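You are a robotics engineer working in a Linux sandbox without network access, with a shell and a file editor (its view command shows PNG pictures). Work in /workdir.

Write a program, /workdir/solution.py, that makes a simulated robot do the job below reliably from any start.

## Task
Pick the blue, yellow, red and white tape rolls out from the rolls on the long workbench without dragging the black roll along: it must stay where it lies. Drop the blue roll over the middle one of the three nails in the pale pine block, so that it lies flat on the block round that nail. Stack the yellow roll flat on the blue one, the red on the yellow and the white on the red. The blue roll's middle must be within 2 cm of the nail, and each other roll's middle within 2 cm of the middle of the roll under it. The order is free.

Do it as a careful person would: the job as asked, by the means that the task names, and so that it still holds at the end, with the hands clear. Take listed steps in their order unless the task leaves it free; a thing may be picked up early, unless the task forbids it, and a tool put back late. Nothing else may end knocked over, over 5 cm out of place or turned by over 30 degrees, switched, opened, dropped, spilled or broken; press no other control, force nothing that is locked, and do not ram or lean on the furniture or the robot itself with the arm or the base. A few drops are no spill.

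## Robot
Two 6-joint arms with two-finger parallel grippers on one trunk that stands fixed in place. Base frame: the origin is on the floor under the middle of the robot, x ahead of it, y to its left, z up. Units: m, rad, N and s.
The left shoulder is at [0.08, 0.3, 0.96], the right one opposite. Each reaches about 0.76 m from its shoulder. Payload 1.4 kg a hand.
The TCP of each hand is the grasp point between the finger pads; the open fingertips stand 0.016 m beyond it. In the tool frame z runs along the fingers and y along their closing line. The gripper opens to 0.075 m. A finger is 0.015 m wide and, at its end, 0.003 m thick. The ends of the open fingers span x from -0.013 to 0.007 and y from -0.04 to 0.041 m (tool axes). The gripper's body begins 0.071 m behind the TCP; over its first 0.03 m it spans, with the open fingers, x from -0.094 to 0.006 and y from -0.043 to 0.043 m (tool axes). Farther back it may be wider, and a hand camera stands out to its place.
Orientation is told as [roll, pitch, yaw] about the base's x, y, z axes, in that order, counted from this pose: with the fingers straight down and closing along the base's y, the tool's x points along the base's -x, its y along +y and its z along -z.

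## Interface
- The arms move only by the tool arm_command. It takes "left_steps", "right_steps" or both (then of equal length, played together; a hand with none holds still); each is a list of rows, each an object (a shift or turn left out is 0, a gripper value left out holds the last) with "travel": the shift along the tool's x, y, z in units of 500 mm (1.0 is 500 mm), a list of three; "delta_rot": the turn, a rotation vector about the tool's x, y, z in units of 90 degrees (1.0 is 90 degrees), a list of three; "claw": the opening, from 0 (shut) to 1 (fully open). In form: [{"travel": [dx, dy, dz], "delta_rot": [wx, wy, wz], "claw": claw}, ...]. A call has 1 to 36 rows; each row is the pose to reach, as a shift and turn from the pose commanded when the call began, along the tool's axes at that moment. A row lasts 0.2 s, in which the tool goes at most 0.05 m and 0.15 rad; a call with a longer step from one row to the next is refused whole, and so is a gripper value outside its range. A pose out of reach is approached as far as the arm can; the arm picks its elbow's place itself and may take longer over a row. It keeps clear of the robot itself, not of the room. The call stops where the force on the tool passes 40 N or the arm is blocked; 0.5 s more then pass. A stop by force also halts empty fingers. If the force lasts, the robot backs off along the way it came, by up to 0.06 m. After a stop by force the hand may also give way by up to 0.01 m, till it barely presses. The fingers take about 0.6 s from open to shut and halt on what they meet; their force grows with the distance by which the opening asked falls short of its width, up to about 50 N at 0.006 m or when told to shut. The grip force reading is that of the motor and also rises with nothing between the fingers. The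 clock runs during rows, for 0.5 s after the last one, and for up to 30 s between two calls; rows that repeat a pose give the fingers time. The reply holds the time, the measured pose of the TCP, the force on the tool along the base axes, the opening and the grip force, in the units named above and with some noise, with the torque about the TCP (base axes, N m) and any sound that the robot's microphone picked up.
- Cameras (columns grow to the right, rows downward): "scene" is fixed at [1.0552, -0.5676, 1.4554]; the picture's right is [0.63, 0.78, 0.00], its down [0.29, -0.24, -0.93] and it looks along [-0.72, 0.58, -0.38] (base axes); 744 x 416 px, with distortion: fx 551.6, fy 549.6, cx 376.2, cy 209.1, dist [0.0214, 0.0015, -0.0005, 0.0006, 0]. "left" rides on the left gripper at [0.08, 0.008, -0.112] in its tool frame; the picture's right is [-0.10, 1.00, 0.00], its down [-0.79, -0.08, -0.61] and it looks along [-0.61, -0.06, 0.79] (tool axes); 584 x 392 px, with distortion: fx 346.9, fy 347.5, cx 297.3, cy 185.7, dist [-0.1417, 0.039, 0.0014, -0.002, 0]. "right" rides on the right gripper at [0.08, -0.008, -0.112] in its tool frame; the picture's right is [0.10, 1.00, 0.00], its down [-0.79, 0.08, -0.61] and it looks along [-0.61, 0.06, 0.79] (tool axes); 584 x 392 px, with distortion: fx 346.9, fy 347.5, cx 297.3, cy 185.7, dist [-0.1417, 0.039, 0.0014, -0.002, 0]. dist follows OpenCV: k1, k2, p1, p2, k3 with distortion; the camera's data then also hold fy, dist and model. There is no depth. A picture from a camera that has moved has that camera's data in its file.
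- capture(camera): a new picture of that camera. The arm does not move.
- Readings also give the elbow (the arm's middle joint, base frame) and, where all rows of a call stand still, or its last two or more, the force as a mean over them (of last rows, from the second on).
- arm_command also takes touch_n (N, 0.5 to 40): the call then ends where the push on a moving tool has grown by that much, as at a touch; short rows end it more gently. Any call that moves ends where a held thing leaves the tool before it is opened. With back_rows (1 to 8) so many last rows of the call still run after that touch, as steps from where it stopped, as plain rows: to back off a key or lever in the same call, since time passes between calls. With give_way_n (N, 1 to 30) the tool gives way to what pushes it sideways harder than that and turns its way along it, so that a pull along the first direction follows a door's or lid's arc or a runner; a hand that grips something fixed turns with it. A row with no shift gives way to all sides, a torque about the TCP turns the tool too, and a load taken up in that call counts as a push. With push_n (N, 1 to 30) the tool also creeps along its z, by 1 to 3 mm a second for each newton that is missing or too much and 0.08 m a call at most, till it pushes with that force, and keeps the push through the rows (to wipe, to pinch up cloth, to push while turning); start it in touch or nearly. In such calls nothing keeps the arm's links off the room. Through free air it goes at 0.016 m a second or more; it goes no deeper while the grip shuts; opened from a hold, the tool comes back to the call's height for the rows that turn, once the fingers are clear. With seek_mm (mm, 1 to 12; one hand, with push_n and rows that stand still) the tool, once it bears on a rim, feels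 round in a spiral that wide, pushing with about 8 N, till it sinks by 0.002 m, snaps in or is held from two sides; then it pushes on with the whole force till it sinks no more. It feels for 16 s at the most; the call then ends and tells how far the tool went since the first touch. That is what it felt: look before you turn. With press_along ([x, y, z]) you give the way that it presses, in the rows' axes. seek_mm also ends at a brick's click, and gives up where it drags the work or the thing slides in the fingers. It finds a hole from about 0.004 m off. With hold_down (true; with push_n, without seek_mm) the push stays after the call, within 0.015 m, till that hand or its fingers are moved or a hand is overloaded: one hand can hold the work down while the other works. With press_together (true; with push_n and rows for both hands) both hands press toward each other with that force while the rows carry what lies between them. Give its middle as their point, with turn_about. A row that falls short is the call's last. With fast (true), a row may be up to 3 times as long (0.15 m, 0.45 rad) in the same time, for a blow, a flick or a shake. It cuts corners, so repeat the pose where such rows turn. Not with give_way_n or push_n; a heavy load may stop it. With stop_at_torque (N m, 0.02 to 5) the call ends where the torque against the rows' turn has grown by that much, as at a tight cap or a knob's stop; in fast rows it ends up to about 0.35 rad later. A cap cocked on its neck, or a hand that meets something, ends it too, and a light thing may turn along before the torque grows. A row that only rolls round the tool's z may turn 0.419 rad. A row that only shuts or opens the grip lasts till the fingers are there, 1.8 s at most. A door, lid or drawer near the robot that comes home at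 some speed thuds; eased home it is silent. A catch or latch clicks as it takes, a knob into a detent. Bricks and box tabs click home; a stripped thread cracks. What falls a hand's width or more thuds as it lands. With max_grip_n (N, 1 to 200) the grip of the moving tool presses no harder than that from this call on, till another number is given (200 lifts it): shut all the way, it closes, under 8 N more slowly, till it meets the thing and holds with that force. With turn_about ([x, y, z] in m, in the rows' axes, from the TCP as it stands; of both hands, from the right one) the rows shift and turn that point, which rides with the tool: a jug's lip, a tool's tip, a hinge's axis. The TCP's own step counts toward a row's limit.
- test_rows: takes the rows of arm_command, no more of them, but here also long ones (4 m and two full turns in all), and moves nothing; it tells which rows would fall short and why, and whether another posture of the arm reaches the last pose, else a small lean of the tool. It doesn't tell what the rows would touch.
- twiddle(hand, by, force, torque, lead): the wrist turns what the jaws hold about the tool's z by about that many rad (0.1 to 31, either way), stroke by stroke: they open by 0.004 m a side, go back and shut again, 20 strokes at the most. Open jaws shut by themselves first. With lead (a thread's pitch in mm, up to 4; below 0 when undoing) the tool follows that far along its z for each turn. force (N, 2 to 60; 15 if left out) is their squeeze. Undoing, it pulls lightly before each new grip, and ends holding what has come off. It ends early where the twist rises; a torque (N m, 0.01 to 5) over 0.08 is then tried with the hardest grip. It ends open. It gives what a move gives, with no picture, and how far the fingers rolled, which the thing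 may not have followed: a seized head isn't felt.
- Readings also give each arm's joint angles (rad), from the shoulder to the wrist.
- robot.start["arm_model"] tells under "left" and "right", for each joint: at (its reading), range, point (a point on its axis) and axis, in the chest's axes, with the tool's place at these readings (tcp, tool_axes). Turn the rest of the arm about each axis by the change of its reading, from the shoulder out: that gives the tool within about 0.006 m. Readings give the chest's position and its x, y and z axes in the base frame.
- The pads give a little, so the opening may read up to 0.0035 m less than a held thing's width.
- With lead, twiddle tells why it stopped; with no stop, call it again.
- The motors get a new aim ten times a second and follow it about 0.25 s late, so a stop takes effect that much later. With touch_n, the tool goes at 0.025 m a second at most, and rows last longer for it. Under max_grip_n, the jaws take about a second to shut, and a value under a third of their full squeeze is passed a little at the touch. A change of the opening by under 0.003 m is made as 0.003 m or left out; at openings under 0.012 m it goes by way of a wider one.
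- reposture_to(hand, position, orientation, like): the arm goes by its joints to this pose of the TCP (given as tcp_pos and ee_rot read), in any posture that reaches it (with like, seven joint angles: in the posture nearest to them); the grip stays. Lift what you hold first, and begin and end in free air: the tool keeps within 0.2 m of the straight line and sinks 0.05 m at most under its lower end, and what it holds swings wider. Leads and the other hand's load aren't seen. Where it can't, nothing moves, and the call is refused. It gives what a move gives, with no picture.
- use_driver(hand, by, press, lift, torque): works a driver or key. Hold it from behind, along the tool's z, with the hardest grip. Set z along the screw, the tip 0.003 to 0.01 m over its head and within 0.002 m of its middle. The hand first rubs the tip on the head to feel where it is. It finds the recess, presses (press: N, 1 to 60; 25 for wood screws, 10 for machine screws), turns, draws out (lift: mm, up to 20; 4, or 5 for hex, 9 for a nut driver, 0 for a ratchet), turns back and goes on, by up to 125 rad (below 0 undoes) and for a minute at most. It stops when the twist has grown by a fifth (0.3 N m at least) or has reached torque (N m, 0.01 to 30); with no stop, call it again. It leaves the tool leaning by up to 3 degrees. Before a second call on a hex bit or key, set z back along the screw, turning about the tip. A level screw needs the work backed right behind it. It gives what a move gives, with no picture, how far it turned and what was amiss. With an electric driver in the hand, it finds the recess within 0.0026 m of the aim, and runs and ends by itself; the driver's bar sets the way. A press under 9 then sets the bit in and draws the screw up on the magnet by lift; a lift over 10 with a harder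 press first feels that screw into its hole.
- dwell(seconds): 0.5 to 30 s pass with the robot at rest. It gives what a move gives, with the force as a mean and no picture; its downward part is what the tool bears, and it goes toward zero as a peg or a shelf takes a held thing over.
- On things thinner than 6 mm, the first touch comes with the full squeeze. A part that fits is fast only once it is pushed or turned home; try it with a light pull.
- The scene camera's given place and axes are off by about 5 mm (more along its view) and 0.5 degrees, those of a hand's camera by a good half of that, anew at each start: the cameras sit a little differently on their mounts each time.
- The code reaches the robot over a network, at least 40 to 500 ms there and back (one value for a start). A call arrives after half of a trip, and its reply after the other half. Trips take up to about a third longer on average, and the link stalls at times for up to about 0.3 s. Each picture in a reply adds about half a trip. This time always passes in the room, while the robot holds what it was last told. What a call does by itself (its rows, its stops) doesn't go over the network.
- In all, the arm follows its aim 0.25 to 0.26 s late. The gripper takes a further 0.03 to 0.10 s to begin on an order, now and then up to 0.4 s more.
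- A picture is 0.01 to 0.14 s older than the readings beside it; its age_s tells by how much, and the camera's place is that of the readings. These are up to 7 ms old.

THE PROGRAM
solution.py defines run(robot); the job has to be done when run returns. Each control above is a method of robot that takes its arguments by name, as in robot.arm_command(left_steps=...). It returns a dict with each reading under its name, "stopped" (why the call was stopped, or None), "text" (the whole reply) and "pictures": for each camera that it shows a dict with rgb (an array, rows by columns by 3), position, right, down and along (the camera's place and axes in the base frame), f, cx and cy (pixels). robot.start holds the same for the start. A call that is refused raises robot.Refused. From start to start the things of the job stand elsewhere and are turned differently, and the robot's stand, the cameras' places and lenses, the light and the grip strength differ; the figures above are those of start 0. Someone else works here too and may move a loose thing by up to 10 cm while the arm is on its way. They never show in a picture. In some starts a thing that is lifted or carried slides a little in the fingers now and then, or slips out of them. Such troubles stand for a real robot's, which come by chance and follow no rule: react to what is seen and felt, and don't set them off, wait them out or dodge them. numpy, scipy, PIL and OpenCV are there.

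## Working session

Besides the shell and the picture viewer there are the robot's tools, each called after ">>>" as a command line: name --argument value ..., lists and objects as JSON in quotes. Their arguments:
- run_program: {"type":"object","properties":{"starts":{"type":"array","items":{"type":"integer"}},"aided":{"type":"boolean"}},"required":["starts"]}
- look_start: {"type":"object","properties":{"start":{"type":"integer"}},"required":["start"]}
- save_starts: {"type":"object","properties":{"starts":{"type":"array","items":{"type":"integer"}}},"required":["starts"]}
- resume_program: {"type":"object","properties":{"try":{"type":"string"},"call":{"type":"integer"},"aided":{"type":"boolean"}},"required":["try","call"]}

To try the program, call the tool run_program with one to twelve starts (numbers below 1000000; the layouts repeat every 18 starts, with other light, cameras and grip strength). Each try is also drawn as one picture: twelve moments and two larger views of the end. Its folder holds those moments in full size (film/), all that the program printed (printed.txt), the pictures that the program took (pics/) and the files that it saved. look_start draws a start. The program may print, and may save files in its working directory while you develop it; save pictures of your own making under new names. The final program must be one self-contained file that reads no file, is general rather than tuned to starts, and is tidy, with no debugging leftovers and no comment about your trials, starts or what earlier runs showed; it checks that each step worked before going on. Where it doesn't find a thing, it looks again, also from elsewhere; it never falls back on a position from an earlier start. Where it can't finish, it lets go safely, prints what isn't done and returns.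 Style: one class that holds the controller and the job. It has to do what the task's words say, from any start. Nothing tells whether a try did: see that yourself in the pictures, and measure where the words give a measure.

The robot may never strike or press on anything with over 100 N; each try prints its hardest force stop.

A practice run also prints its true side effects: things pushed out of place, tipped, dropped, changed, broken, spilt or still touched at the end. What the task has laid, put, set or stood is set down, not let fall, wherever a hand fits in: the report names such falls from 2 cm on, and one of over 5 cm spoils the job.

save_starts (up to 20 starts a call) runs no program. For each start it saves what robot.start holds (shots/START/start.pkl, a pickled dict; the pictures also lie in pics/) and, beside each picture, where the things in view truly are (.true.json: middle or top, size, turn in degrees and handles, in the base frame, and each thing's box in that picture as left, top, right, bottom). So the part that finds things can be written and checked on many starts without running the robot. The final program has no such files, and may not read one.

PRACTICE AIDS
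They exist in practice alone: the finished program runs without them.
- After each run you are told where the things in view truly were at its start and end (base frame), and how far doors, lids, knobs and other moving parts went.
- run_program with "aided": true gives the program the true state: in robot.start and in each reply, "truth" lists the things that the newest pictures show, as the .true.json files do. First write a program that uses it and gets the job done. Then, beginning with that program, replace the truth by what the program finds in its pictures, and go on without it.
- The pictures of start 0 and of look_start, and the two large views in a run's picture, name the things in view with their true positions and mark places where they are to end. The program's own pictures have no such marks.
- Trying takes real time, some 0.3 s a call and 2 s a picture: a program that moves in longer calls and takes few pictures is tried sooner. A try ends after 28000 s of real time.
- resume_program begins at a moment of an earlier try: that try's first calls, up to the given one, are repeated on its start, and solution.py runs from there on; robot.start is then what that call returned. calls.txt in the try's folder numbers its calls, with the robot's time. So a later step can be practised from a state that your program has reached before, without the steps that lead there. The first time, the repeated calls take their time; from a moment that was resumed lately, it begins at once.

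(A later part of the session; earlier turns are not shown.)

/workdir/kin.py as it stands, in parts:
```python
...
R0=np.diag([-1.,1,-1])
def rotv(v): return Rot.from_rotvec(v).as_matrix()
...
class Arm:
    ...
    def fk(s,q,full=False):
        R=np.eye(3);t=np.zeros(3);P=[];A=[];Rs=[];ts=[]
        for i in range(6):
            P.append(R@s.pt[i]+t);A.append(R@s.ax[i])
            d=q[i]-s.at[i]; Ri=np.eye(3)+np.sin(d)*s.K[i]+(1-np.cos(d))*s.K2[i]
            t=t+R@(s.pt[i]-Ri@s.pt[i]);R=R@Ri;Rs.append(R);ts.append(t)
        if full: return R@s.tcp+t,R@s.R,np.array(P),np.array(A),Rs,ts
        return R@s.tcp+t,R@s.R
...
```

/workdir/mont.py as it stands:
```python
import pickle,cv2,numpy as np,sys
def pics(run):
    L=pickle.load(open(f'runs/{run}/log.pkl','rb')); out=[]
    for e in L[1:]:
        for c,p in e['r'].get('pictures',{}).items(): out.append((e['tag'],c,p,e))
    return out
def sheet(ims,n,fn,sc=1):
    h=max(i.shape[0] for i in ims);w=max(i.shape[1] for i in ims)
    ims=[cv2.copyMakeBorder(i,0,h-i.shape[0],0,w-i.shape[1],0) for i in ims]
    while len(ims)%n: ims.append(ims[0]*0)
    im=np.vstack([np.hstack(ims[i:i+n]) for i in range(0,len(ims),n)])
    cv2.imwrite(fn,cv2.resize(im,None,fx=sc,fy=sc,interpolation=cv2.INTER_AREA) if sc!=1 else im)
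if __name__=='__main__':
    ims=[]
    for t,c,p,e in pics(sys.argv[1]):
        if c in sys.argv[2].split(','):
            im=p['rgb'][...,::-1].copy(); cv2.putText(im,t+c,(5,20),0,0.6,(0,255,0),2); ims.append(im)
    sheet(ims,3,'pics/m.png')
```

View /workdir/pics/m.png

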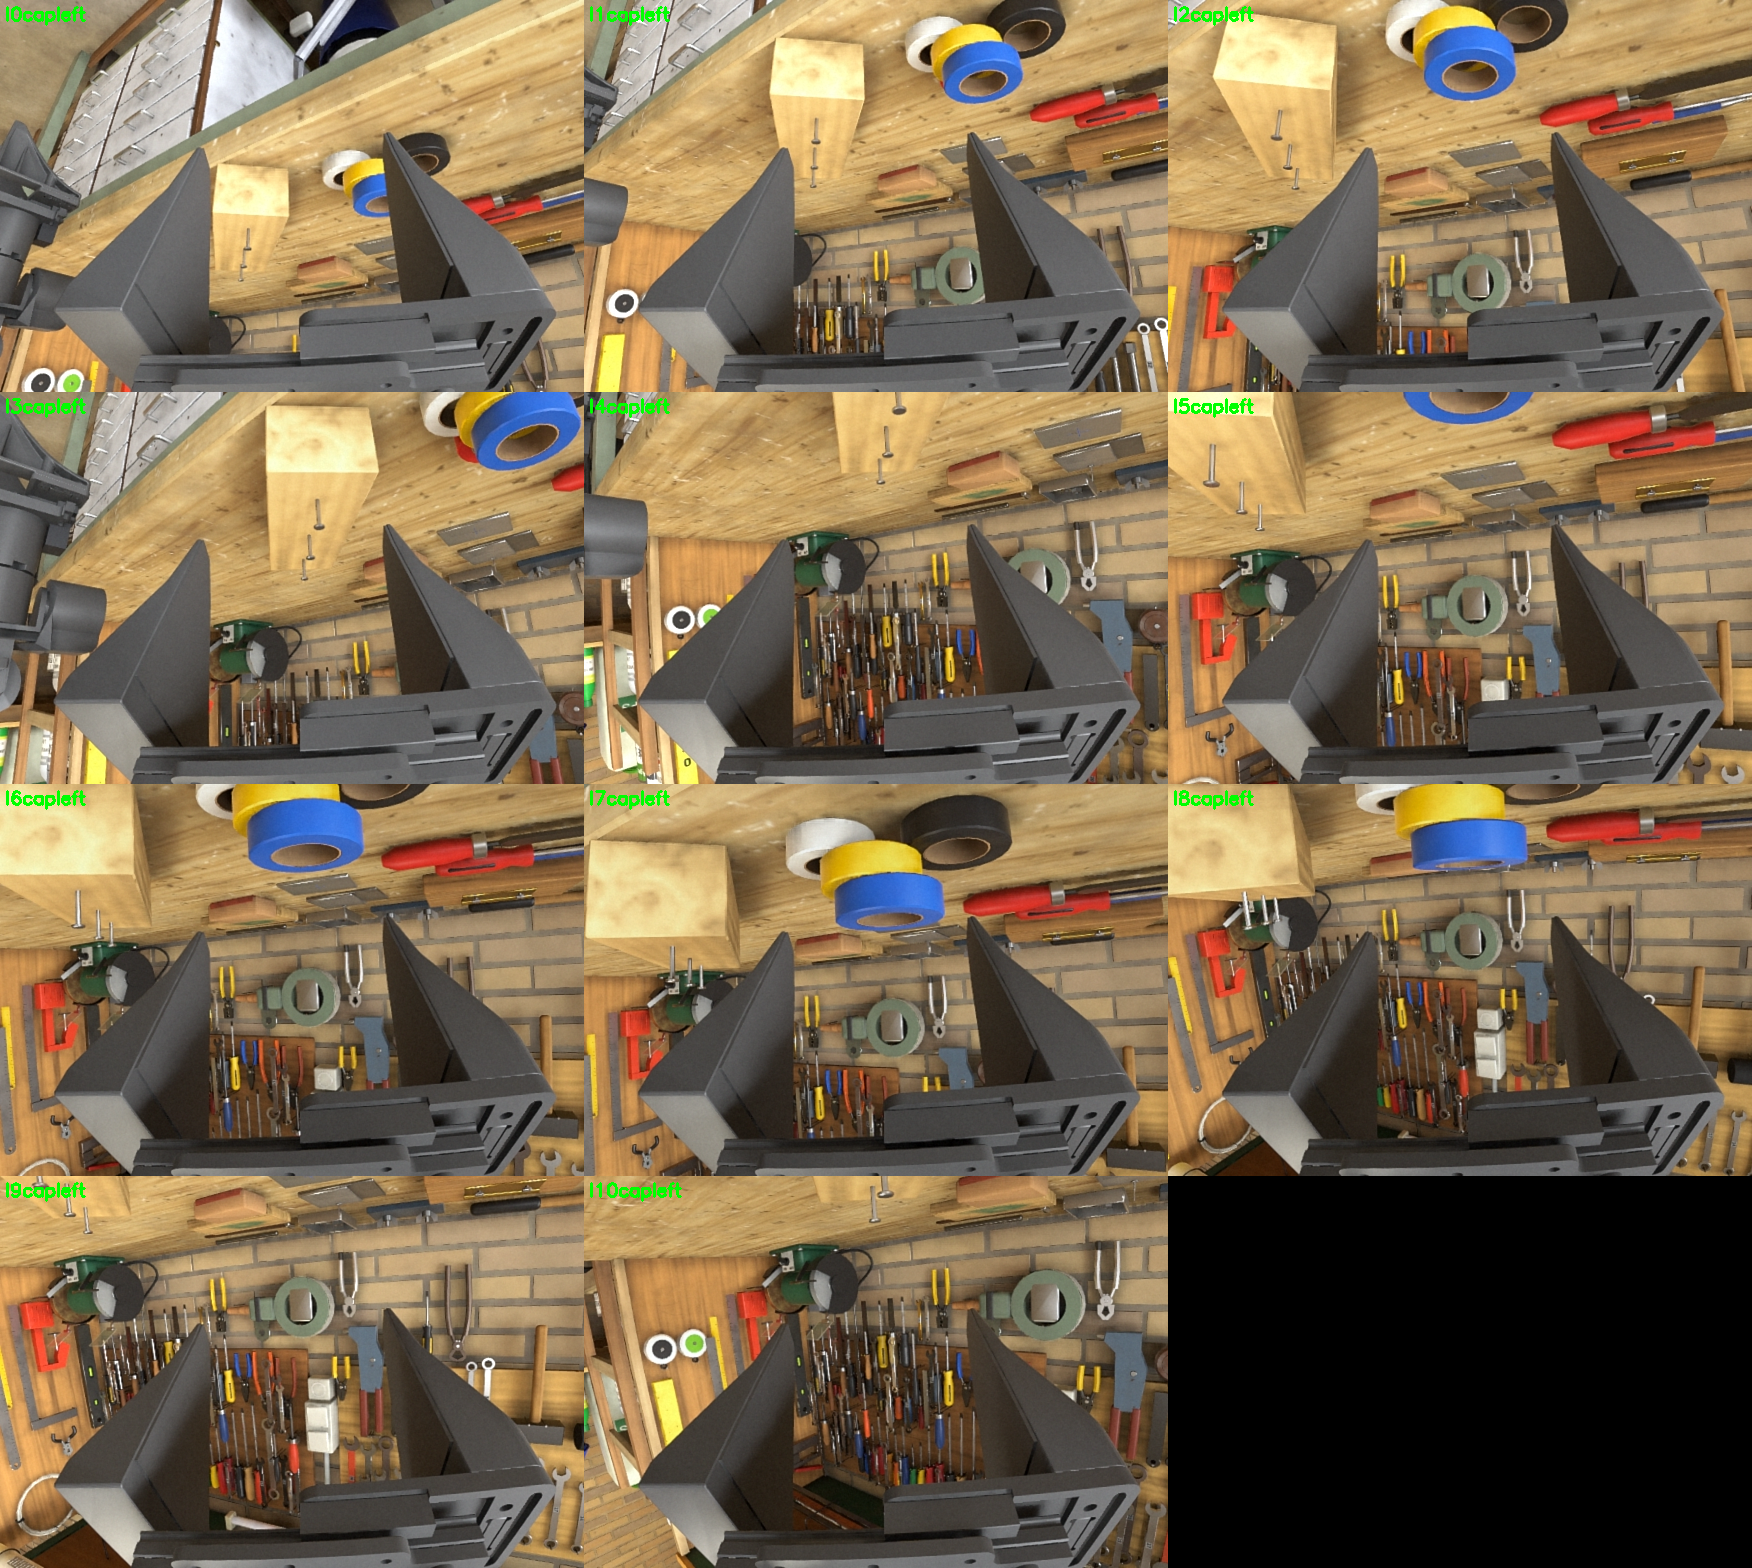

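```bash
cd /workdir && python3 - <<'E'
from mont import *
P={(t,c,e['r']['pictures'][c]['position'][1]>0):p for t,c,p,e in pics('004_start0')}
Q=pics('004_start4')
def z(p,x,y,w,h,f): return cv2.resize(p['rgb'][y:y+h,x:x+w,::-1],None,fx=f,fy=f,interpolation=cv2.INTER_CUBIC)
L=pics('004_start0')
g=lambda L,t,c:[p for a,b,p,e in L if a==t+'cap' and b==c]
ims=[z(g(L,'l7','left')[0],190,0,250,160,3),z(g(L,'l2','left')[0],30,0,375,240,2),
 z(g(L,'l8','scene')[0],380,190,250,160,3),z(g(L,'l10','scene')[0],300,190,250,160,3),
 z(g(Q,'l2','right')[0],190,0,375,240,2),z(g(Q,'l3','left')[0],200,0,375,240,2)]
sheet(ims,2,'pics/m.png')
E
```

```text
(no output)
```

View /workdir/pics/m.png

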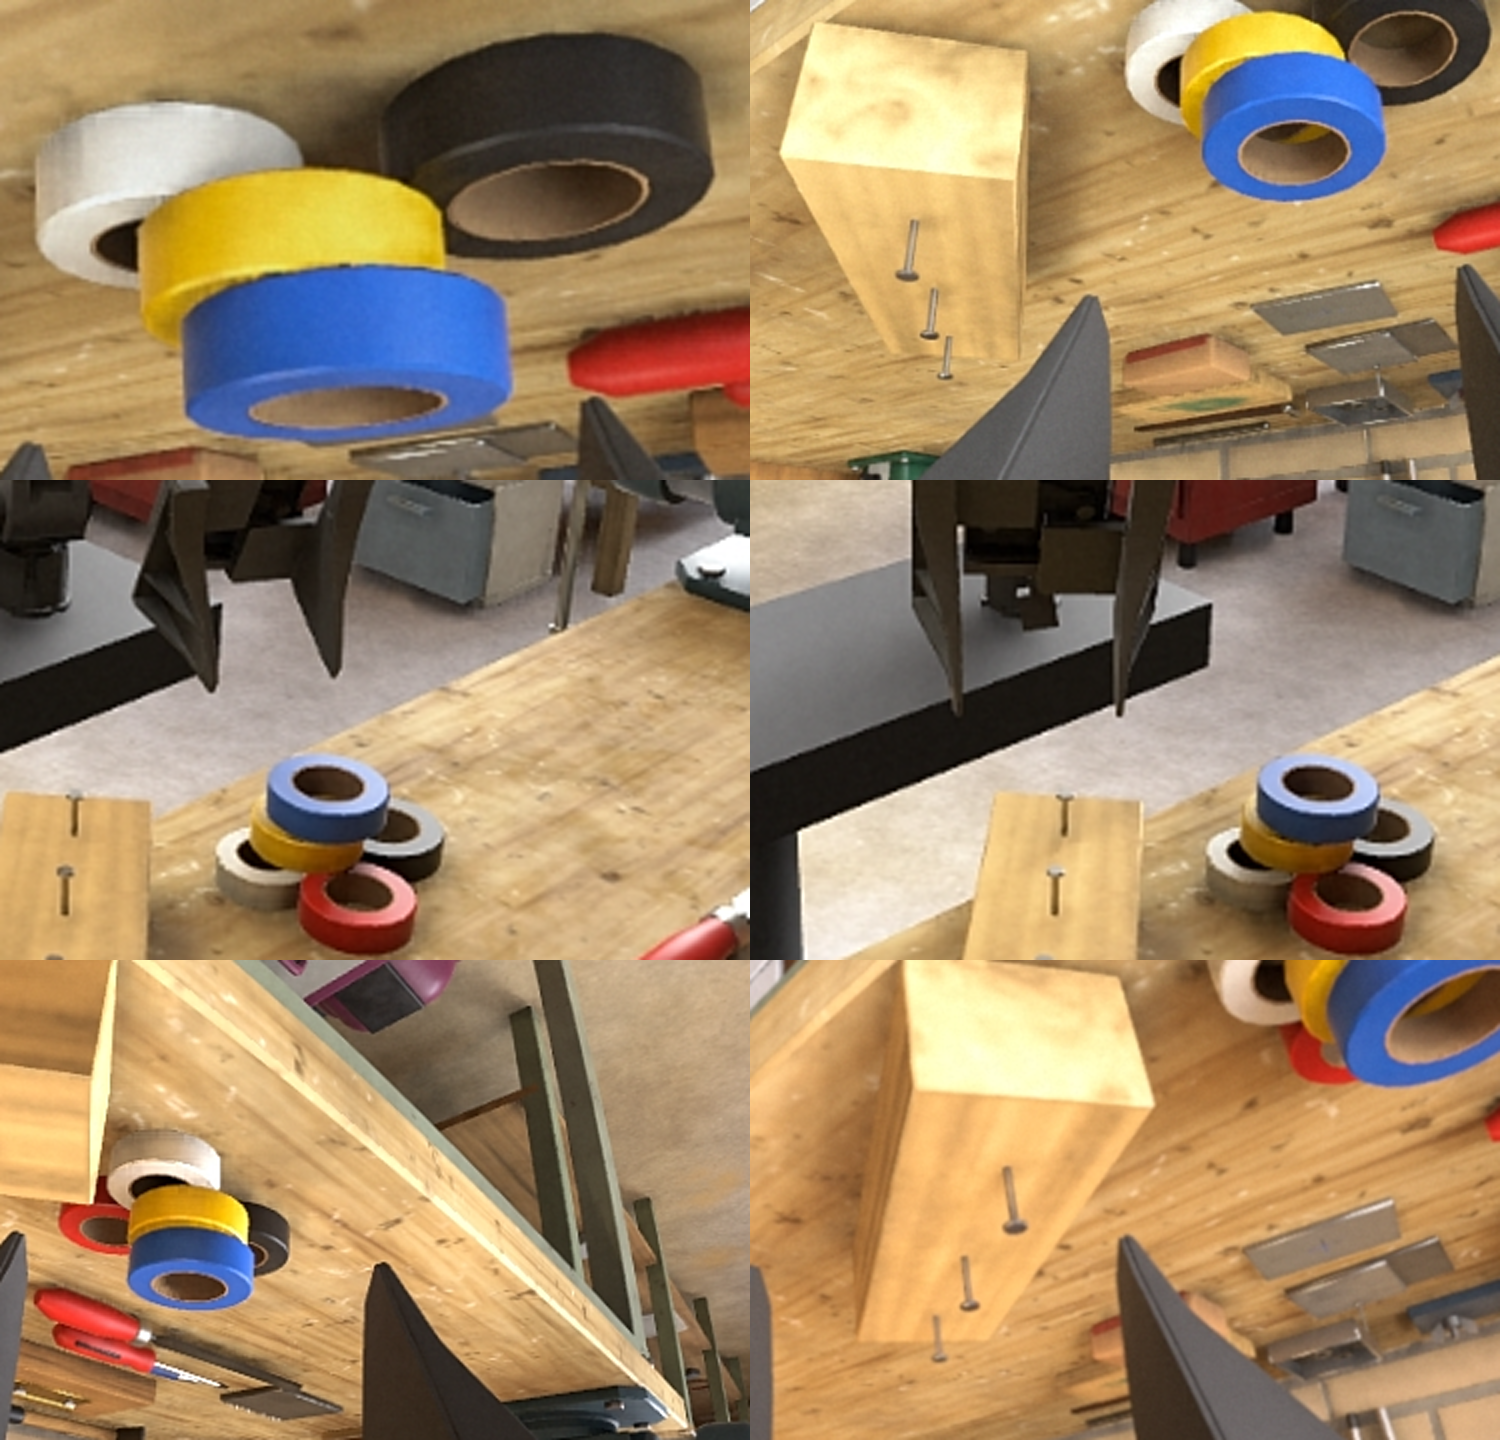

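```bash
cd /workdir && cat > geo.py <<'E'
import numpy as np, cv2
from kin import *
class Cam:
    def __init__(s,p):
        s.rgb=p['rgb']; s.f=np.array([p['f'],p.get('fy',p['f'])]); s.c=np.array([p['cx'],p['cy']]); s.k=np.array(p.get('dist',np.zeros(5)))
        u,_,v=np.linalg.svd(np.c_[p['right'],p['down'],p['along']]); s.R0=s.R=u@v; s.t0=s.t=np.array(p['position'])
        s.lab=cv2.GaussianBlur(cv2.cvtColor(s.rgb.astype(np.float32)/255,cv2.COLOR_RGB2Lab),(0,0),0.7)
    def proj(s,P,R=None,t=None):
        Q=(P-(s.t if t is None else t))@(s.R if R is None else R); z=np.maximum(Q[...,2],1e-3); x=Q[...,0]/z;y=Q[...,1]/z
        r=np.minimum(x*x+y*y,2); k=s.k; g=1+r*(k[0]+r*(k[1]+r*k[4]))
        return np.stack([x*g+2*k[2]*x*y+k[3]*(r+2*x*x),y*g+k[2]*(r+2*y*y)+2*k[3]*x*y],-1)*s.f+s.c
def samp(im,uv):
    uv=uv.astype(np.float32); sh=uv.shape[:-1]; uv=uv.reshape(sh[0],-1,2)
    return cv2.remap(im,uv[...,0],uv[...,1],cv2.INTER_LINEAR,borderMode=cv2.BORDER_REPLICATE).reshape(sh+im.shape[2:])
def ring_pts(c,Ro,Ri,H,eye,n=48):
    a=np.arange(n)*2*np.pi/n; d=np.c_[np.cos(a),np.sin(a),0*a]; T=np.c_[-np.sin(a),np.cos(a),0*a]; Z=np.array([0,0,1.])
    P=[c+Ro*d+Z*H/2,c+Ri*d+Z*H/2,c+Ro*d-Z*H/2]; TT=[T,T,T]
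    e=eye-c; b=np.arctan2(e[1],e[0]); w=np.arccos(min(1,Ro/np.hypot(e[0],e[1])))
    for sg in(-1,1):
        P.append(c+Ro*np.array([np.cos(b+sg*w),np.sin(b+sg*w),0])+np.outer(np.linspace(-.38,.38,8),Z*H)); TT.append(np.tile(Z,(8,1)))
    return np.vstack(P),np.vstack(TT)
def box_pts(c,yaw,sz):
    R=rotv([0,0,yaw]);P=[];T=[]
    for i in range(3):
        j,k=[m for m in range(3) if m!=i]
        for a in(-1,1):
            for b in(-1,1):
                n=int(sz[i]/0.005); p=np.zeros((n,3)); p[:,i]=np.linspace(-.46,.46,n)*sz[i]; p[:,j]=a*sz[j]/2;p[:,k]=b*sz[k]/2
                P.append(p@R.T+c);T.append(np.tile(R[:,i],(n,1)))
    return np.vstack(P),np.vstack(T)
def hidden(P,eye,rings,box):
    d=eye-P; L=np.linalg.norm(d,axis=1)[:,None]; d=d/L
    S=P[:,None]+d[:,None]*np.r_[np.arange(0.0015,0.03,0.0015),np.arange(0.03,0.2,0.003)][None,:,None]
    h=np.zeros(len(P),bool)
    for c,Ro,Ri,H in rings:
        q=S-c; r=np.hypot(q[...,0],q[...,1]); h|=((r<Ro-1e-4)&(r>Ri+1e-4)&(np.abs(q[...,2])<H/2-1e-4)).any(1)
    q=np.abs((S-box[0])@rotv([0,0,box[1]])); h|=(q<np.array(box[2])/2-1e-4).all(-1).any(1)
    return h
E
cat > cal1.py <<'E'
import sys
from geo import *
from mont import *
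from scipy.optimize import least_squares
def handmask(L,h):
    ims=np.array([p['rgb'] for t,c,p,e in L if c==h]).astype(np.float32)
    sat=np.median((ims.max(-1)-ims.min(-1)),0); sd=ims.std(0).max(-1)
    m=((sat<18)&(sd<30)).astype(np.uint8); m=cv2.morphologyEx(m,cv2.MORPH_OPEN,np.ones((5,5),np.uint8)); m[:120]=0
    return cv2.dilate(m,np.ones((11,11),np.uint8))
def world(run):
    T=pickle.load(open(f'runs/{run}/log.pkl','rb'))
    th={}
    for e in T:
        for t in e['r'].get('truth',[]):
            if t['name']=='tape roll': th.setdefault(tuple(t['size']),t)
            elif t['name']=='pine block': th.setdefault('b',t)
    b=th.pop('b'); keys=sorted(th,reverse=True)
    return [np.array(th[k]['centre']) for k in keys],(np.array(b['centre']),np.radians(b['yaw']),b['size'])
DIM=dict(Ro=np.array([.031,.0308,.0295,.0285,.0265]),Ri=np.full(5,.0185),H=.019,nz=1.016)
def model(cs,box,dim,eye):
    P=[];T=[];I=[]
    for i,c in enumerate(cs):
        p,t=ring_pts(c,dim['Ro'][i],dim['Ri'][i],dim['H'],eye);P.append(p);T.append(t);I+=[i]*len(p)
    p,t=box_pts(*box);P.append(p);T.append(t);I+=[5]*len(p)
    return np.vstack(P),np.vstack(T),np.array(I)
def match(cam,mask,cs,box,dim,L):
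    P,T,I=model(cs,box,dim,cam.t); uv=cam.proj(P); tg=cam.proj(P+T*1e-4)-uv; tg/=np.linalg.norm(tg,axis=1)[:,None]; n=tg[:,::-1]*[1,-1]
    H,W=cam.rgb.shape[:2]
    ok=(uv>3).all(1)&(uv<[W-4,H-4]).all(1)&~hidden(P,cam.t,[(c,dim['Ro'][i],dim['Ri'][i],dim['H']) for i,c in enumerate(cs)],box)
    if mask is not None: ok&=samp(mask,uv[:,None])[:,0]==0
    k=np.where(ok)[0]; o=np.arange(-L-.5,L+.51,.25)
    if len(k)<10: return None
    pr=sum(samp(cam.lab,uv[k,None]+n[k,None]*o[None,:,None]+tg[k,None]*j) for j in(-1,0,1))/3
    g=np.linalg.norm(pr[:,4:]-pr[:,:-4],axis=-1); o=o[2:-2]
    j=(g*np.exp(-.5*(o/L)**2)).argmax(1); gm=g[np.arange(len(k)),j]
    return k,uv[k]+n[k]*o[j][:,None],n[k],np.minimum(gm/8,1)*(np.abs(o[j])<L-.1),I[k]
def fit(cam,mask,cs,box,dim,Ls=(14,10,8,6,4,3,2,2)):
    for L in Ls:
        m=match(cam,mask,cs,box,dim,L)
        if m is None: return None
        k,q,n,w,I=m; P=model(cs,box,dim,cam.t)[0][k]; R,t=cam.R,cam.t
        f=lambda x:np.r_[((cam.proj(P,rotv(x[:3])@R,t+x[3:])-q)*n).sum(1)*w,(t+x[3:]-cam.t0)*(L*30 if L>4 else 10)]
        r=least_squares(f,np.zeros(6),loss='cauchy',f_scale=max(.4,L/5),x_scale=[1,1,1,.2,.2,.2])
        cam.R=rotv(r.x[:3])@R;cam.t=t+r.x[3:]
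    return m,np.mean((np.abs(r.fun[:-3])<.8)&(w>.3))
def init(cam,mask,cs,box,dim):
    best=(-1,)
    P,T,I=model(cs,box,dim,cam.t); v=~hidden(P,cam.t,[(c,dim['Ro'][i],dim['Ri'][i],dim['H']) for i,c in enumerate(cs)],box);P=P[v];T=T[v]
    b=cv2.GaussianBlur(cam.lab,(0,0),1.5);gx=cv2.Sobel(b,-1,1,0)/8;gy=cv2.Sobel(b,-1,0,1)/8
    if mask is not None: gx[mask>0]=0;gy[mask>0]=0
    G=np.dstack([(gx*gx).sum(-1),(gx*gy).sum(-1),(gy*gy).sum(-1)]);G[[0,-1]]=0;G[:,[0,-1]]=0
    sh=np.stack(np.meshgrid(np.arange(-50,51,2.),np.arange(-50,51,2.)),-1).reshape(-1,2)
    for ro in np.radians([-6,-3,0,3,6]):
        R=cam.R0@rotv([0,0,ro]);uv=cam.proj(P,R);tg=cam.proj(P+T*1e-4,R)-uv;tg/=np.linalg.norm(tg,axis=1)[:,None]+1e-12;n=tg[:,::-1]*[1,-1]
        g=samp(G,uv[None]+sh[:,None]);a=g[...,0]*n[:,0]**2+2*g[...,1]*n[:,0]*n[:,1]+g[...,2]*n[:,1]**2;tt=g[...,0]+g[...,2]-a
        sc=np.clip(np.sqrt(np.abs(a))-np.sqrt(np.abs(tt)),-4,4).sum(1);j=sc.argmax()
        if sc[j]>best[0]:best=(sc[j],R@rotv([sh[j,1]/cam.f[0]/1.1,-sh[j,0]/cam.f[0]/1.1,0]))
    cam.R=best[1]
def draw(cam,cs,box,dim,m):
    im=cam.rgb[...,::-1].copy();P=model(cs,box,dim,cam.t)[0][m[0]]
    for u in cam.proj(P): cv2.circle(im,tuple(np.round(u*16).astype(int).tolist()),10,(0,255,0),-1,cv2.LINE_AA,4)
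    return im
if __name__=='__main__':
  for run in sys.argv[1:]:
    L=pics(run);cs,box=world(run);ims=[];out=[]
    M={h:handmask(L,h) for h in('left','right')};M['scene']=None
    for tag,c,p,e in L:
        cam=Cam(p);init(cam,M[c],cs,box,DIM);r=fit(cam,M[c],cs,box,DIM)
        if r is None: continue
        m,q=r; w=Rot.from_matrix(cam.R@cam.R0.T).as_rotvec()
        print(tag,c,len(m[0]),'%.2f'%q,'rot base',np.round(np.degrees(w),1),'cam',np.round(np.degrees(cam.R0.T@w),1),'dt',np.round((cam.t-cam.t0)*1e3,1))
        ims.append(draw(cam,cs,box,DIM,m)[:200,:584]); out.append((tag,c,cam,m,q))
    sheet(ims,3,'pics/m.png'); pickle.dump((out,cs,box,M),open(f'runs/{run}/fit.pkl','wb'))
E
python3 cal1.py 004_start4 004_start0
```

```text
l0cap left 437 0.72 rot base [-0.3 -0.7 -4.5] cam [-0.9 -3.7  2.4] dt [  8.6  21.3 -11.4]
l1cap left 503 0.64 rot base [ 1.5  0.8 -3.1] cam [ 1.3 -2.7  1.9] dt [11.4 10.4 -3.1]
l2cap left 504 0.59 rot base [ 1.3  1.6 -3.6] cam [ 1.8 -3.3  1.8] dt [12.4  9.  -3.2]
l3cap left 405 0.73 rot base [ 2.4 -0.1 -2.2] cam [ 1.4 -1.5  2.5] dt [ 5.2  3.6 -2.6]
l4cap left 122 0.89 rot base [-2.6  6.  -2.1] cam [ 2.8 -2.8 -5.6] dt [ 2.2 39.6  8.9]
l5cap left 184 0.81 rot base [ 3.  -2.5 -0.9] cam [-1.3 -0.5  3.8] dt [ -1.5  -0.  -12.6]
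l6cap left 484 0.61 rot base [ 2.5  0.9 -1.9] cam [ 1.6 -1.9  2.1] dt [ 8.9  3.8 -3.6]
l7cap left 534 0.66 rot base [ 2.4  0.7 -2.7] cam [ 1.4 -2.6  2.3] dt [ 8.1  6.5 -2.6]
l7cap scene 682 0.87 rot base [-0.4  0.2 -0. ] cam [-0.3 -0.1  0.4] dt [ 5.1 -6.5  5.7]
l8cap left 529 0.65 rot base [ 2.4  0.3 -3.5] cam [ 0.9 -3.9  1.5] dt [11.5 10.6 -5. ]
l8cap scene 681 0.88 rot base [-0.4  0.3 -0. ] cam [-0.2 -0.1  0.5] dt [ 6.  -6.5  5.5]
l9cap left 53 0.94 rot base [ 3.   1.  -0.5] cam [ 2.  -1.   2.3] dt [2.7 2.  0.2]
l10cap left 95 0.89 rot base [ 1.6  1.1 -1.5] cam [ 1.7 -1.7  0.3] dt [-1.9 21.1 -2. ]
l10cap scene 681 0.88 rot base [-0.4  0.2 -0. ] cam [-0.3 -0.   0.4] dt [ 5.2 -7.5  6.5]
l0cap right 541 0.76 rot base [-0.4  0.5  0. ] cam [ 0.6  0.  -0. ] dt [-4.1  3.   5. ]
l1cap right 598 0.70 rot base [-0.7  0.4 -0.3] cam [ 0.7 -0.4 -0.2] dt [-6.1  5.2  3.7]
l2cap right 545 0.79 rot base [-0.5 -0.3  0.1] cam [ 0.2 -0.1 -0.6] dt [-1.9  5.5 -4.3]
l3cap right 541 0.74 rot base [-0.7  0.3 -0.4] cam [ 0.6 -0.5 -0.3] dt [-6.9  6.3  3.1]
l4cap right 392 0.76 rot base [-0.5  0.   0.3] cam [ 0.2  0.3 -0.4] dt [-1.3 10.  -3.8]
l5cap right 450 0.73 rot base [-0.8  0.1  0.3] cam [ 0.6  0.3 -0.5] dt [-1.8  5.9 -1.9]
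l6cap right 328 0.73 rot base [-1.  -0.1  0. ] cam [ 0.6  0.  -0.7] dt [-3.9  7.8 -3. ]
l9cap right 145 0.94 rot base [-1.1 -0.4  2.8] cam [ 0.3  3.  -0.7] dt [13.7  3.  -5.3]
l10cap right 269 0.80 rot base [-0.8 -0.  -0.4] cam [ 0.4 -0.3 -0.8] dt [-6.4  5.   0.7]
l10cap scene 681 0.87 rot base [-0.4  0.2 -0. ] cam [-0.3 -0.   0.4] dt [ 5.2 -7.6  6.7]
l0cap left 420 0.67 rot base [-2.5 -2.2  0.7] cam [-3.2  0.3 -1.1] dt [ 3.3 -0.  -6.4]
l1cap left 509 0.62 rot base [-3.2 -1.  -0.6] cam [-2.7 -1.1 -1.7] dt [ 6.3  3.7 -1.2]
l2cap left 541 0.64 rot base [-1.4 -1.3  1. ] cam [-1.7  0.8 -0.9] dt [ 1.3 -7.8  2.3]
l3cap left 425 0.66 rot base [-2.  -1.9  2. ] cam [-2.7  2.  -0.8] dt [-9.3 -8.2  1. ]
l4cap left 82 0.68 rot base [-3.  -2.   1.7] cam [-3.4  1.9 -1. ] dt [-13.8  -1.5  -0. ]
l5cap left 189 0.89 rot base [-2.  -2.3  2.2] cam [-2.7  2.3 -0.9] dt [-8.  -7.   3.1]
l6cap left 415 0.66 rot base [-2.6 -1.   1.1] cam [-2.   1.2 -1.9] dt [ 0.4 -4.8  5. ]
l7cap left 592 0.66 rot base [-2.1 -1.9  1. ] cam [-2.5  1.1 -1.2] dt [-0.8 -6.3  2.4]
l7cap scene 676 0.89 rot base [-0.2 -0.   0.3] cam [-0.2 -0.3  0. ] dt [11.3 13.5  3.5]
l8cap left 453 0.72 rot base [-2.4 -1.9  1.1] cam [-2.6  1.6 -1.1] dt [-4.6 -5.4  5.6]
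l8cap scene 676 0.90 rot base [-0.2 -0.   0.2] cam [-0.1 -0.3  0. ] dt [10.9 13.2  2.7]
l9cap left 73 0.92 rot base [-3.6 -1.   2. ] cam [-2.2  2.5 -2.5] dt [-7.2 -3.7  3.4]
l10cap left 60 0.48 rot base [-3.1  2.1 -6.4] cam [-1.1 -5.6 -4.7] dt [  5.7 -24.6  -9.3]
l10cap scene 676 0.89 rot base [-0.2 -0.1  0.3] cam [-0.2 -0.3 -0. ] dt [10.9 13.   3.4]
l0cap right 592 0.70 rot base [ 0.2 -1.7  0.2] cam [-1.5 -0.3 -0.8] dt [-2.6  0.8  3.4]
l1cap right 593 0.67 rot base [ 0.1 -1.9  0.1] cam [-1.6 -0.3 -0.9] dt [-1.8  2.5  0.1]
l2cap right 503 0.76 rot base [ 0.1 -1.7  0.4] cam [-1.3 -0.  -1.2] dt [ 1.7  4.6 -1.8]
l3cap right 520 0.73 rot base [ 0.1 -2.   0.1] cam [-1.8 -0.3 -0.7] dt [-1.8  4.1 -1.6]
l4cap right 238 0.87 rot base [-0.9 -2.  -0.6] cam [-1.4 -0.8 -1.6] dt [-8.1  7.1  3.4]
l5cap right 311 0.77 rot base [-0.4 -1.7  0.3] cam [-1.   0.1 -1.4] dt [0.2 5.4 0.4]
l6cap right 294 0.71 rot base [-0.4 -1.7 -0.5] cam [-1.  -0.6 -1.4] dt [-2.7  6.4  0.4]
l9cap right 341 0.53 rot base [0.3 9.6 1.4] cam [7.  1.1 6.7] dt [ -0.9 -39.   11.1]
l10cap right 213 0.67 rot base [ 1.5 -1.8 -0.6] cam [-2.2 -0.8  0.5] dt [-3.1  7.8 -6.9]
l10cap scene 676 0.87 rot base [-0.2 -0.   0.2] cam [-0.1 -0.3  0. ] dt [11.  13.2  2.5]
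```

View /workdir/pics/m.png

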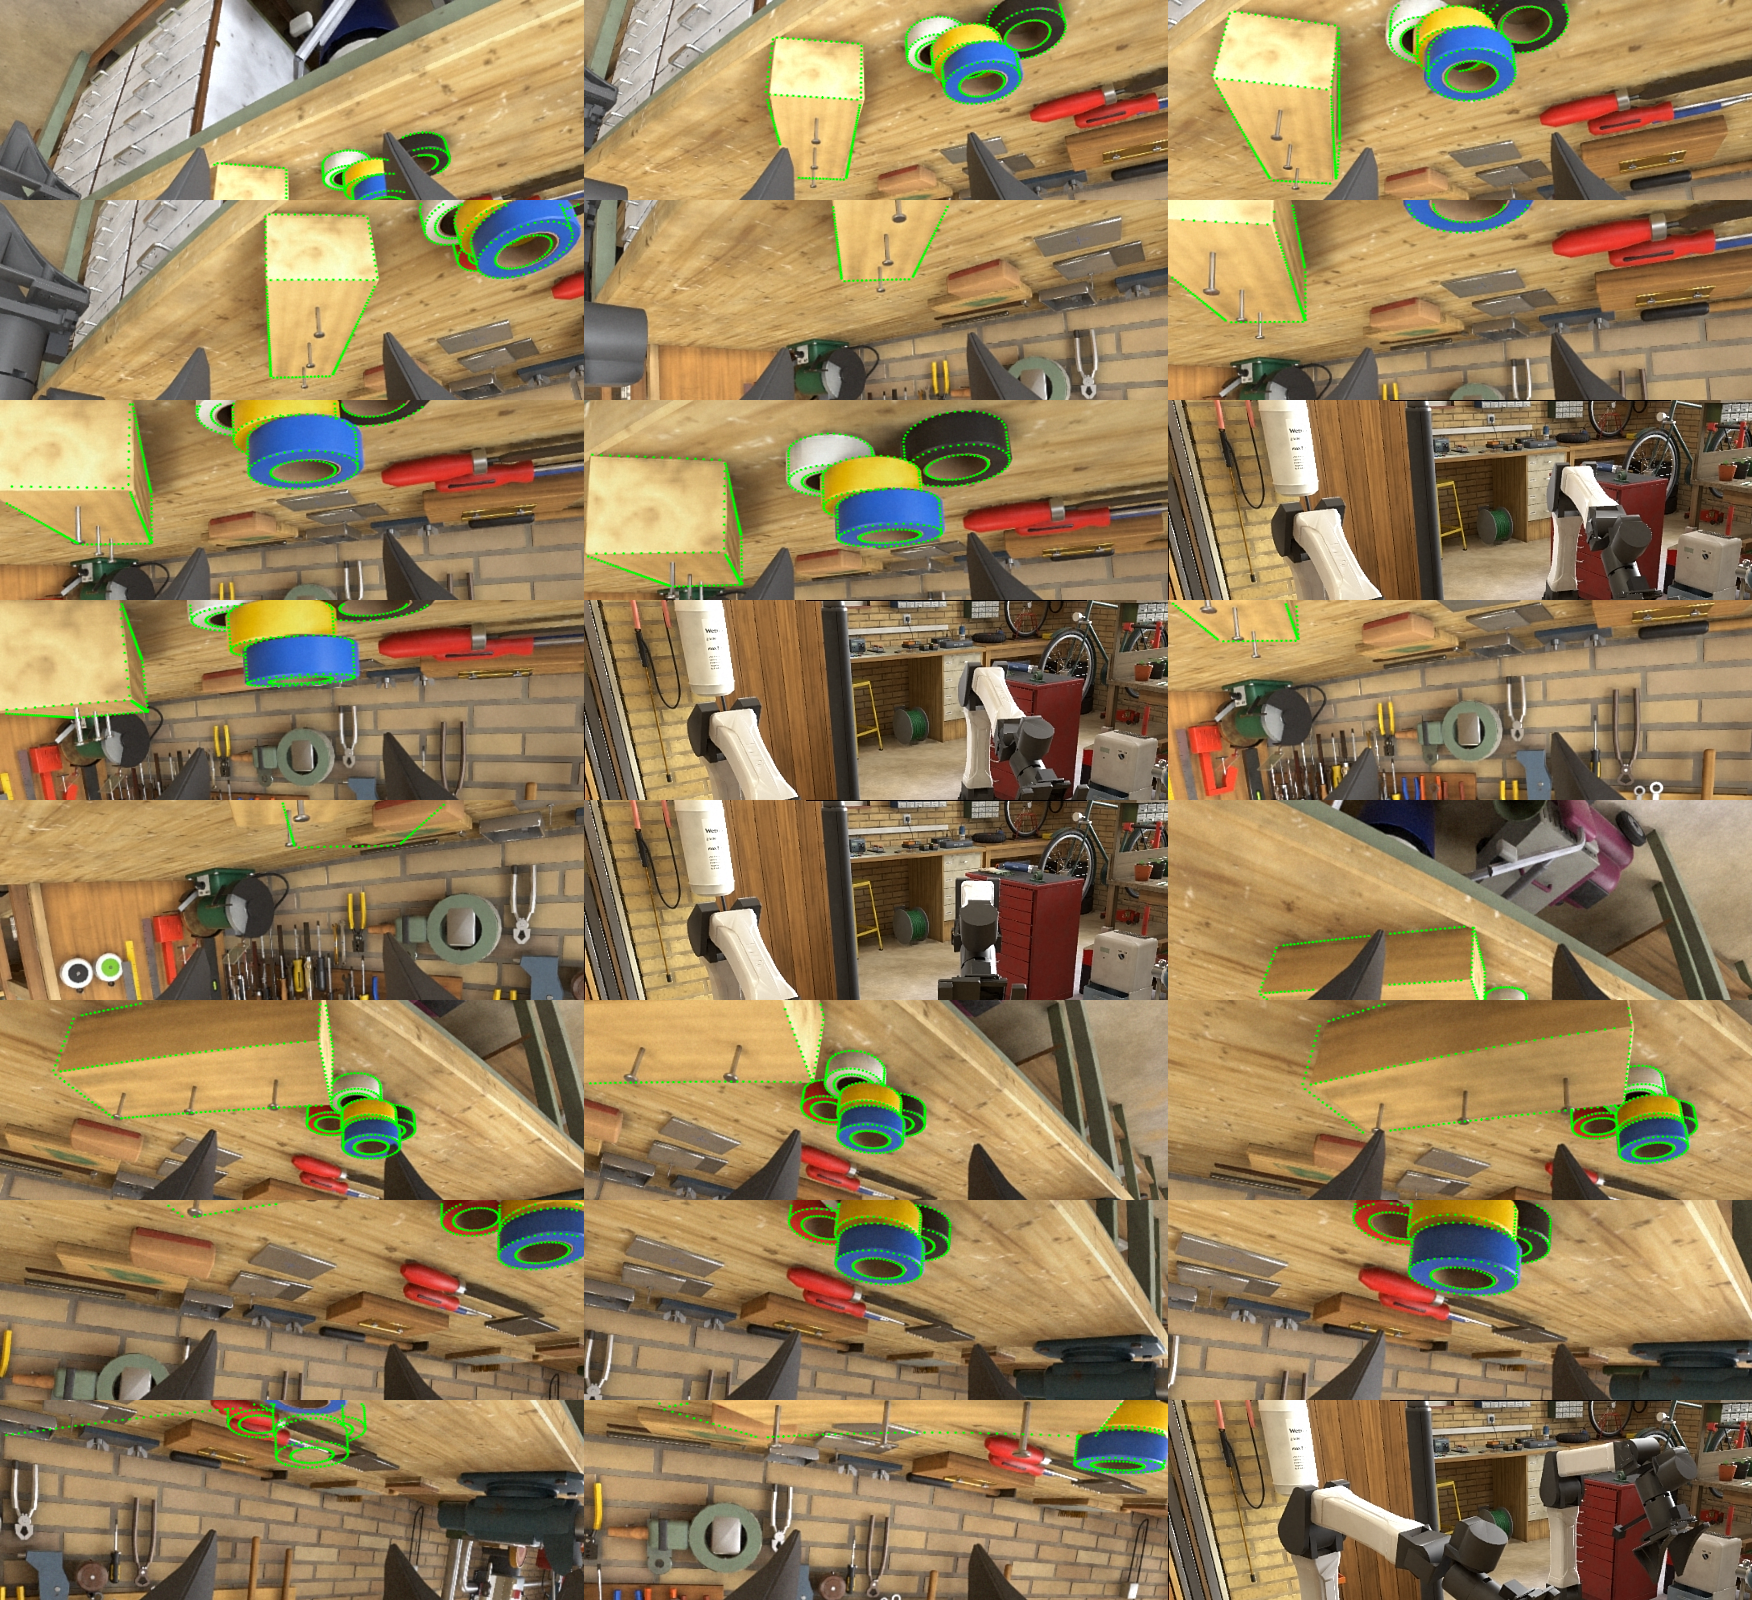

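```bash
cd /workdir && cat > cal2.py <<'E'
from cal1 import *
np.set_printoptions(suppress=True,linewidth=160)
def ba(run,h,mode):
    out,cs0,box0,M=pickle.load(open(f'runs/{run}/fit.pkl','rb'))
    LL=pickle.load(open(f'runs/{run}/log.pkl','rb'));A=Arm(LL[0]['r']['arm_model'][h],np.array(LL[0]['r']['chest position']))
    qs=[]
    for e in LL:
        if h+'_joint angles' in e['r']: q=np.array(e['r'][h+'_joint angles'])[[0,1,3,4,5,6]]
        if e['tag'].endswith('cap') and h in e['r']['pictures']: qs.append(q)
    V=[(t,cam,q) for (t,c,cam,m,_),q in zip([o for o in out if o[1]==h],qs) if len(m[0])>290 and t not in('l9cap','l10cap')]
    n=len(V)
    def un(x):
        dim=dict(Ro=DIM['Ro']+x[0:5]*1e-3,Ri=DIM['Ri']+x[5:10]*1e-3,H=.019+x[10]*1e-3)
        cs=[c+np.r_[x[11+2*i:13+2*i]*1e-3,0] for i,c in enumerate(cs0)]
        box=(box0[0]+np.r_[x[21:23]*1e-3,0],box0[1]+x[23]*.01,box0[2]); y=x[27:]; ps=[]
        for i,(t,cam,q) in enumerate(V):
            if mode=='free': ps.append((cam.R0@rotv(y[6*i:6*i+3]*.01),cam.t0+y[6*i+3:6*i+6]*1e-3))
            elif mode=='rigid': ps.append((cam.R0@rotv(y[:3]*.01),cam.t0+cam.R0@y[3:6]*1e-3+y[6:9]*1e-3))
            else:
                p0,Ra=A.fk(q);p1,Rb=A.fk(q+y[6:12]*.01);Rr=Rb@Ra.T
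                R=Rr@cam.R0;ps.append((R@rotv(y[:3]*.01),p1+Rr@(cam.t0-p0)+R@y[3:6]*1e-3))
        return dim,cs,box,ps
    N=27+dict(free=6*n,rigid=9,joint=12)[mode];x=np.zeros(N);f0=V[0][1].f.copy();c0=V[0][1].c.copy()
    dim,cs,box,_=un(x)
    for it in range(4):
        ms=[match(cam,M[h],cs,box,dim,2 if it else 3) for t,cam,q in V]
        def f(x):
            dim,cs,box,ps=un(x);r=[]
            for (t,cam,q),m,(R,tt) in zip(V,ms,ps):
                cam.f=f0*(1+x[24]*.01);cam.c=c0+x[25:27]
                r.append(((cam.proj(model(cs,box,dim,tt)[0][m[0]],R,tt)-m[1])*m[2]).sum(1)*m[3])
            pri=np.r_[x[:11]*.1,x[11:24]*3,x[24:27]*[1,.3,.3],x[27:]*.03]
            return np.concatenate(r+[pri])
        if it==0: x=least_squares(f,x,max_nfev=6).x
        r=least_squares(f,x,loss='cauchy',f_scale=.5,max_nfev=12);x=r.x
        dim,cs,box,ps=un(x)
        for (t,cam,q),(R,tt) in zip(V,ps):cam.R,cam.t=R,tt
    print(run,h,mode,'cost/pt %.4f'%(r.cost/len(r.fun)),'Ro',np.round(dim['Ro']*1e3,1),'Ri',np.round(dim['Ri']*1e3,1),'H %.1f'%(dim['H']*1e3),'intr',np.round(x[24:27],2),'obj',np.round(x[11:24],1))
    if mode=='free':
        for t,cam,q in V: print('   ',t,np.round(np.degrees(Rot.from_matrix(cam.R0.T@cam.R).as_rotvec()),2),np.round(cam.R0.T@(cam.t-cam.t0)*1e3,1),np.round((cam.t-cam.t0)*1e3,1))
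    else: print('   ',np.round(x[27:],2))
if __name__=='__main__':
  for run in sys.argv[1:]:
    for h in('left','right'):
        for mode in('free','rigid','joint'): ba(run,h,mode)
E
time python3 cal2.py 004_start4 004_start0
```

```text
004_start4 left free cost/pt 0.0434 Ro [32.8 32.6 31.3 30.4 28.2] Ri [20.2 19.1 18.4 18.6 16.4] H 18.4 intr [ 1.08 -6.43 -5.62] obj [ 0.1  0.6 -0.  -0.2  0.6 -0.  -0.1  0.  -0.   0.2 -0.  -0.1  0. ]
    l0cap [ 1.6  -2.16  2.33] [ 5.4 -3.6 -1.2] [ 0.4  6.2 -2.3]
    l1cap [ 1.59 -2.88  2.04] [ 9.1 -4.5 -0.4] [ 3.3  8.9 -3.7]
    l2cap [ 1.62 -2.66  2.19] [ 5.2 -4.7  2.2] [ 2.6  4.8 -4.9]
    l3cap [ 2.02 -2.7   2.23] [ 6.6 -3.4  0.6] [ 4.   5.5 -3.1]
    l6cap [ 2.14 -2.59  2.19] [ 4.9 -4.6  2.7] [ 4.3  4.  -4.4]
    l7cap [ 2.08 -2.6   2.35] [ 5.  -3.7  2.7] [ 4.   4.1 -3.6]
    l8cap [ 2.36 -3.11  2.05] [ 6.3 -4.8  2.8] [ 5.7  5.  -3.8]
004_start4 left rigid cost/pt 0.0645 Ro [32.7 32.6 31.1 31.3 28. ] Ri [20.1 19.4 18.1 19.7 16.4] H 18.4 intr [ -1.07 -11.54  -5.05] obj [ 0.   0.1 -0.2 -0.6  0.2 -0.4  0.   2.3 -0.3  0.   0.9  0.   0.9]
    [ 3.15 -4.58  3.83 -1.   -1.42  0.89  6.    0.42 -4.  ]
004_start4 left joint cost/pt 0.0574 Ro [32.6 32.5 31.2 29.6 27.9] Ri [20.  19.1 18.  17.8 16.2] H 18.2 intr [  0.01 -10.97  -2.02] obj [-6.9  0.  -7.  -0.7 -6.3 -0.5 -7.5  0.1 -7.  -0.1 -5.6  0.1  0.9]
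    [-19.71 -11.91 -17.92 -26.39   7.61  31.75   0.05   1.09  -0.76  18.56  22.77 -10.89]
004_start4 right free cost/pt 0.0446 Ro [32.6 31.9 31.3 30.  28.2] Ri [19.7 18.1 18.5 17.7 16.5] H 18.6 intr [-1.53 -0.87 -5.97] obj [ 0.2  0.2 -0.1 -0.   1.3  0.7  0.9 -0.  -0.1 -0.1 -0.  -0.5  1.5]
    l0cap [ 1.28 -0.26 -0.29] [5.4 0.6 1.8] [-1.9  5.3 -0.6]
    l1cap [ 1.03 -0.4  -0.54] [ 6.8 -1.4  2.7] [-2.5  6.6 -2.6]
    l2cap [ 0.95 -0.11 -0.76] [ 5.  -3.8  4.4] [-1.3  5.4 -5.3]
    l3cap [ 0.97 -0.75 -0.7 ] [ 9.3 -1.   0.6] [-4.4  8.1 -1.6]
    l4cap [ 0.62 -0.48 -1.06] [ 9.8 -1.9  0.4] [-4.5  8.5 -2.6]
    l5cap [ 0.92  0.13 -0.83] [ 6.  -3.8  3.5] [-1.7  6.3 -4.5]
    l6cap [ 0.84  0.27 -0.82] [ 6.7 -4.2  2.4] [-2.9  6.1 -4.8]
004_start4 right rigid cost/pt 0.0558 Ro [33.  32.4 31.7 30.2 28.3] Ri [20.1 18.2 18.5 18.  16.8] H 18.9 intr [ -0.65   9.78 -11.27] obj [-0.1  1.1  0.   1.1  0.2  1.3  0.  -0.2 -1.8  0.1 -3.7 -0.5  1.3]
    [  2.82   1.23  -0.57  19.23 -10.18  -0.04   3.62  -5.73   7.43]
004_start4 right joint cost/pt 0.0551 Ro [32.6 31.5 31.6 29.8 28.2] Ri [19.7 17.4 18.5 17.6 16.7] H 18.8 intr [-0.93  6.7  -9.45] obj [ 0.6  0.   0.   0.2  1.1  0.8 -0.1 -1.9 -1.  -0.1 -3.8 -0.5  0.1]
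    [ 18.99  21.98  -6.81  -2.6   -4.71 -32.15  -0.83   0.64  -1.46 -15.27  13.11  17.03]
004_start0 left free cost/pt 0.0392 Ro [33.  32.2 31.5 30.6 28.2] Ri [20.3 20.3 17.8 18.6 16.5] H 18.5 intr [ 1.3  -1.26  7.02] obj [ 0.2  0.7 -0.4  1.   0.8 -0.2 -0.   0.1 -0.   0.  -0.  -0.7 -1. ]
    l0cap [-4.7   1.46 -0.99] [-9.5 -6.9 -4.9] [-11.9  -2.9  -3.5]
    l1cap [-4.18  1.29 -0.93] [-10.3  -1.1  -6.6] [-11.3  -4.6   0.8]
    l2cap [-4.07  1.06 -1.18] [-6.1 -0.7 -5.9] [-8.  -2.8  1. ]
    l3cap [-4.04  1.36 -0.83] [-10.4  -0.4  -4.4] [-10.3  -4.5   0.6]
    l6cap [-3.76  1.07 -1.3 ] [-6.1  3.9 -5.3] [-7.4 -3.4  3.7]
    l7cap [-3.92  0.96 -1.19] [-5.8  2.4 -4.9] [-6.8 -3.3  2.5]
    l8cap [-3.63  0.96 -1.31] [-4.8  6.6 -4.9] [-7.6 -2.3  5.3]
004_start0 left rigid cost/pt 0.0556 Ro [33.1 32.2 31.5 30.4 28.3] Ri [20.3 20.3 17.7 18.5 16.5] H 18.4 intr [0.31 0.26 5.74] obj [ 0.   0.7 -0.9  1.3  0.5 -0.1 -0.9  0.  -0.2  0.   0.4 -1.3 -1. ]
    [ -6.47   2.56  -2.18  -0.77   0.85   6.7  -11.57  -0.96   2.59]
004_start0 left joint cost/pt 0.0550 Ro [33.  32.1 31.4 30.7 28.2] Ri [20.2 20.4 17.7 18.9 16.5] H 18.2 intr [ 0.04 -0.59  7.54] obj [10.6  0.   9.8  0.4 11.  -0.7  9.2  0.  10.5 -0.6 10.9 -1.8 -1.2]
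    [ 11.74   0.15   1.94   3.15  -1.11 -26.32   0.06   0.06  -0.56 -18.28  -2.09   4.74]
004_start0 right free cost/pt 0.0403 Ro [32.8 31.6 31.5 30.  28.1] Ri [20.  17.9 18.5 18.1 16.3] H 18.5 intr [-1.29 -1.66  1.84] obj [ 0.   0.  -0.1  0.   1.4  0.5  1.   0.   0.  -0.5 -0.  -0.8  0.7]
    l0cap [-2.15 -0.68 -1.01] [ 1.9 -0.8  1.6] [-0.3  2.1 -1.5]
    l1cap [-2.32 -0.67 -1.32] [ 3.1 -1.3 -0.1] [-2.2  2.2 -1.4]
    l2cap [-2.16 -0.35 -1.54] [ 2.9 -2.1  1.6] [-1.2  2.6 -2.7]
    l3cap [-2.41 -0.82 -1.24] [ 3.2 -0.6 -2.2] [-3.5  2.   0. ]
    l5cap [-2.33 -0.19 -1.55] [ 3.5 -1.7 -0.4] [-2.7  2.2 -1.9]
    l6cap [-2.19 -0.32 -1.51] [ 3.8 -1.2 -0.3] [-2.8  2.5 -1.4]
004_start0 right rigid cost/pt 0.0506 Ro [33.2 32.6 31.8 30.2 28.3] Ri [20.3 18.3 18.5 18.4 16.4] H 18.7 intr [-0.78  7.06  0.04] obj [-0.  -0.1  0.8  0.6  0.7  0.2 -0.  -0.9 -1.2 -1.1 -2.9 -2.   0. ]
    [-3.71  0.92 -1.15  9.15  0.38  3.12 -3.05 -8.18 -0.74]
004_start0 right joint cost/pt 0.0484 Ro [32.9 32.1 31.7 29.8 28.2] Ri [20.1 18.  18.5 18.  16.3] H 18.6 intr [-0.6   6.01 -1.82] obj [ 8.   0.   8.8  0.2  9.   0.7  7.2 -1.6  6.7 -0.3  3.6 -0.8 -1.2]
    [-26.12   8.21 -10.31  -4.41  12.26  41.81  -1.48   1.2   -1.56  24.12   1.03  11.76]
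real	2m2.579s
user	2m48.407s
sys	0m0.855s
```

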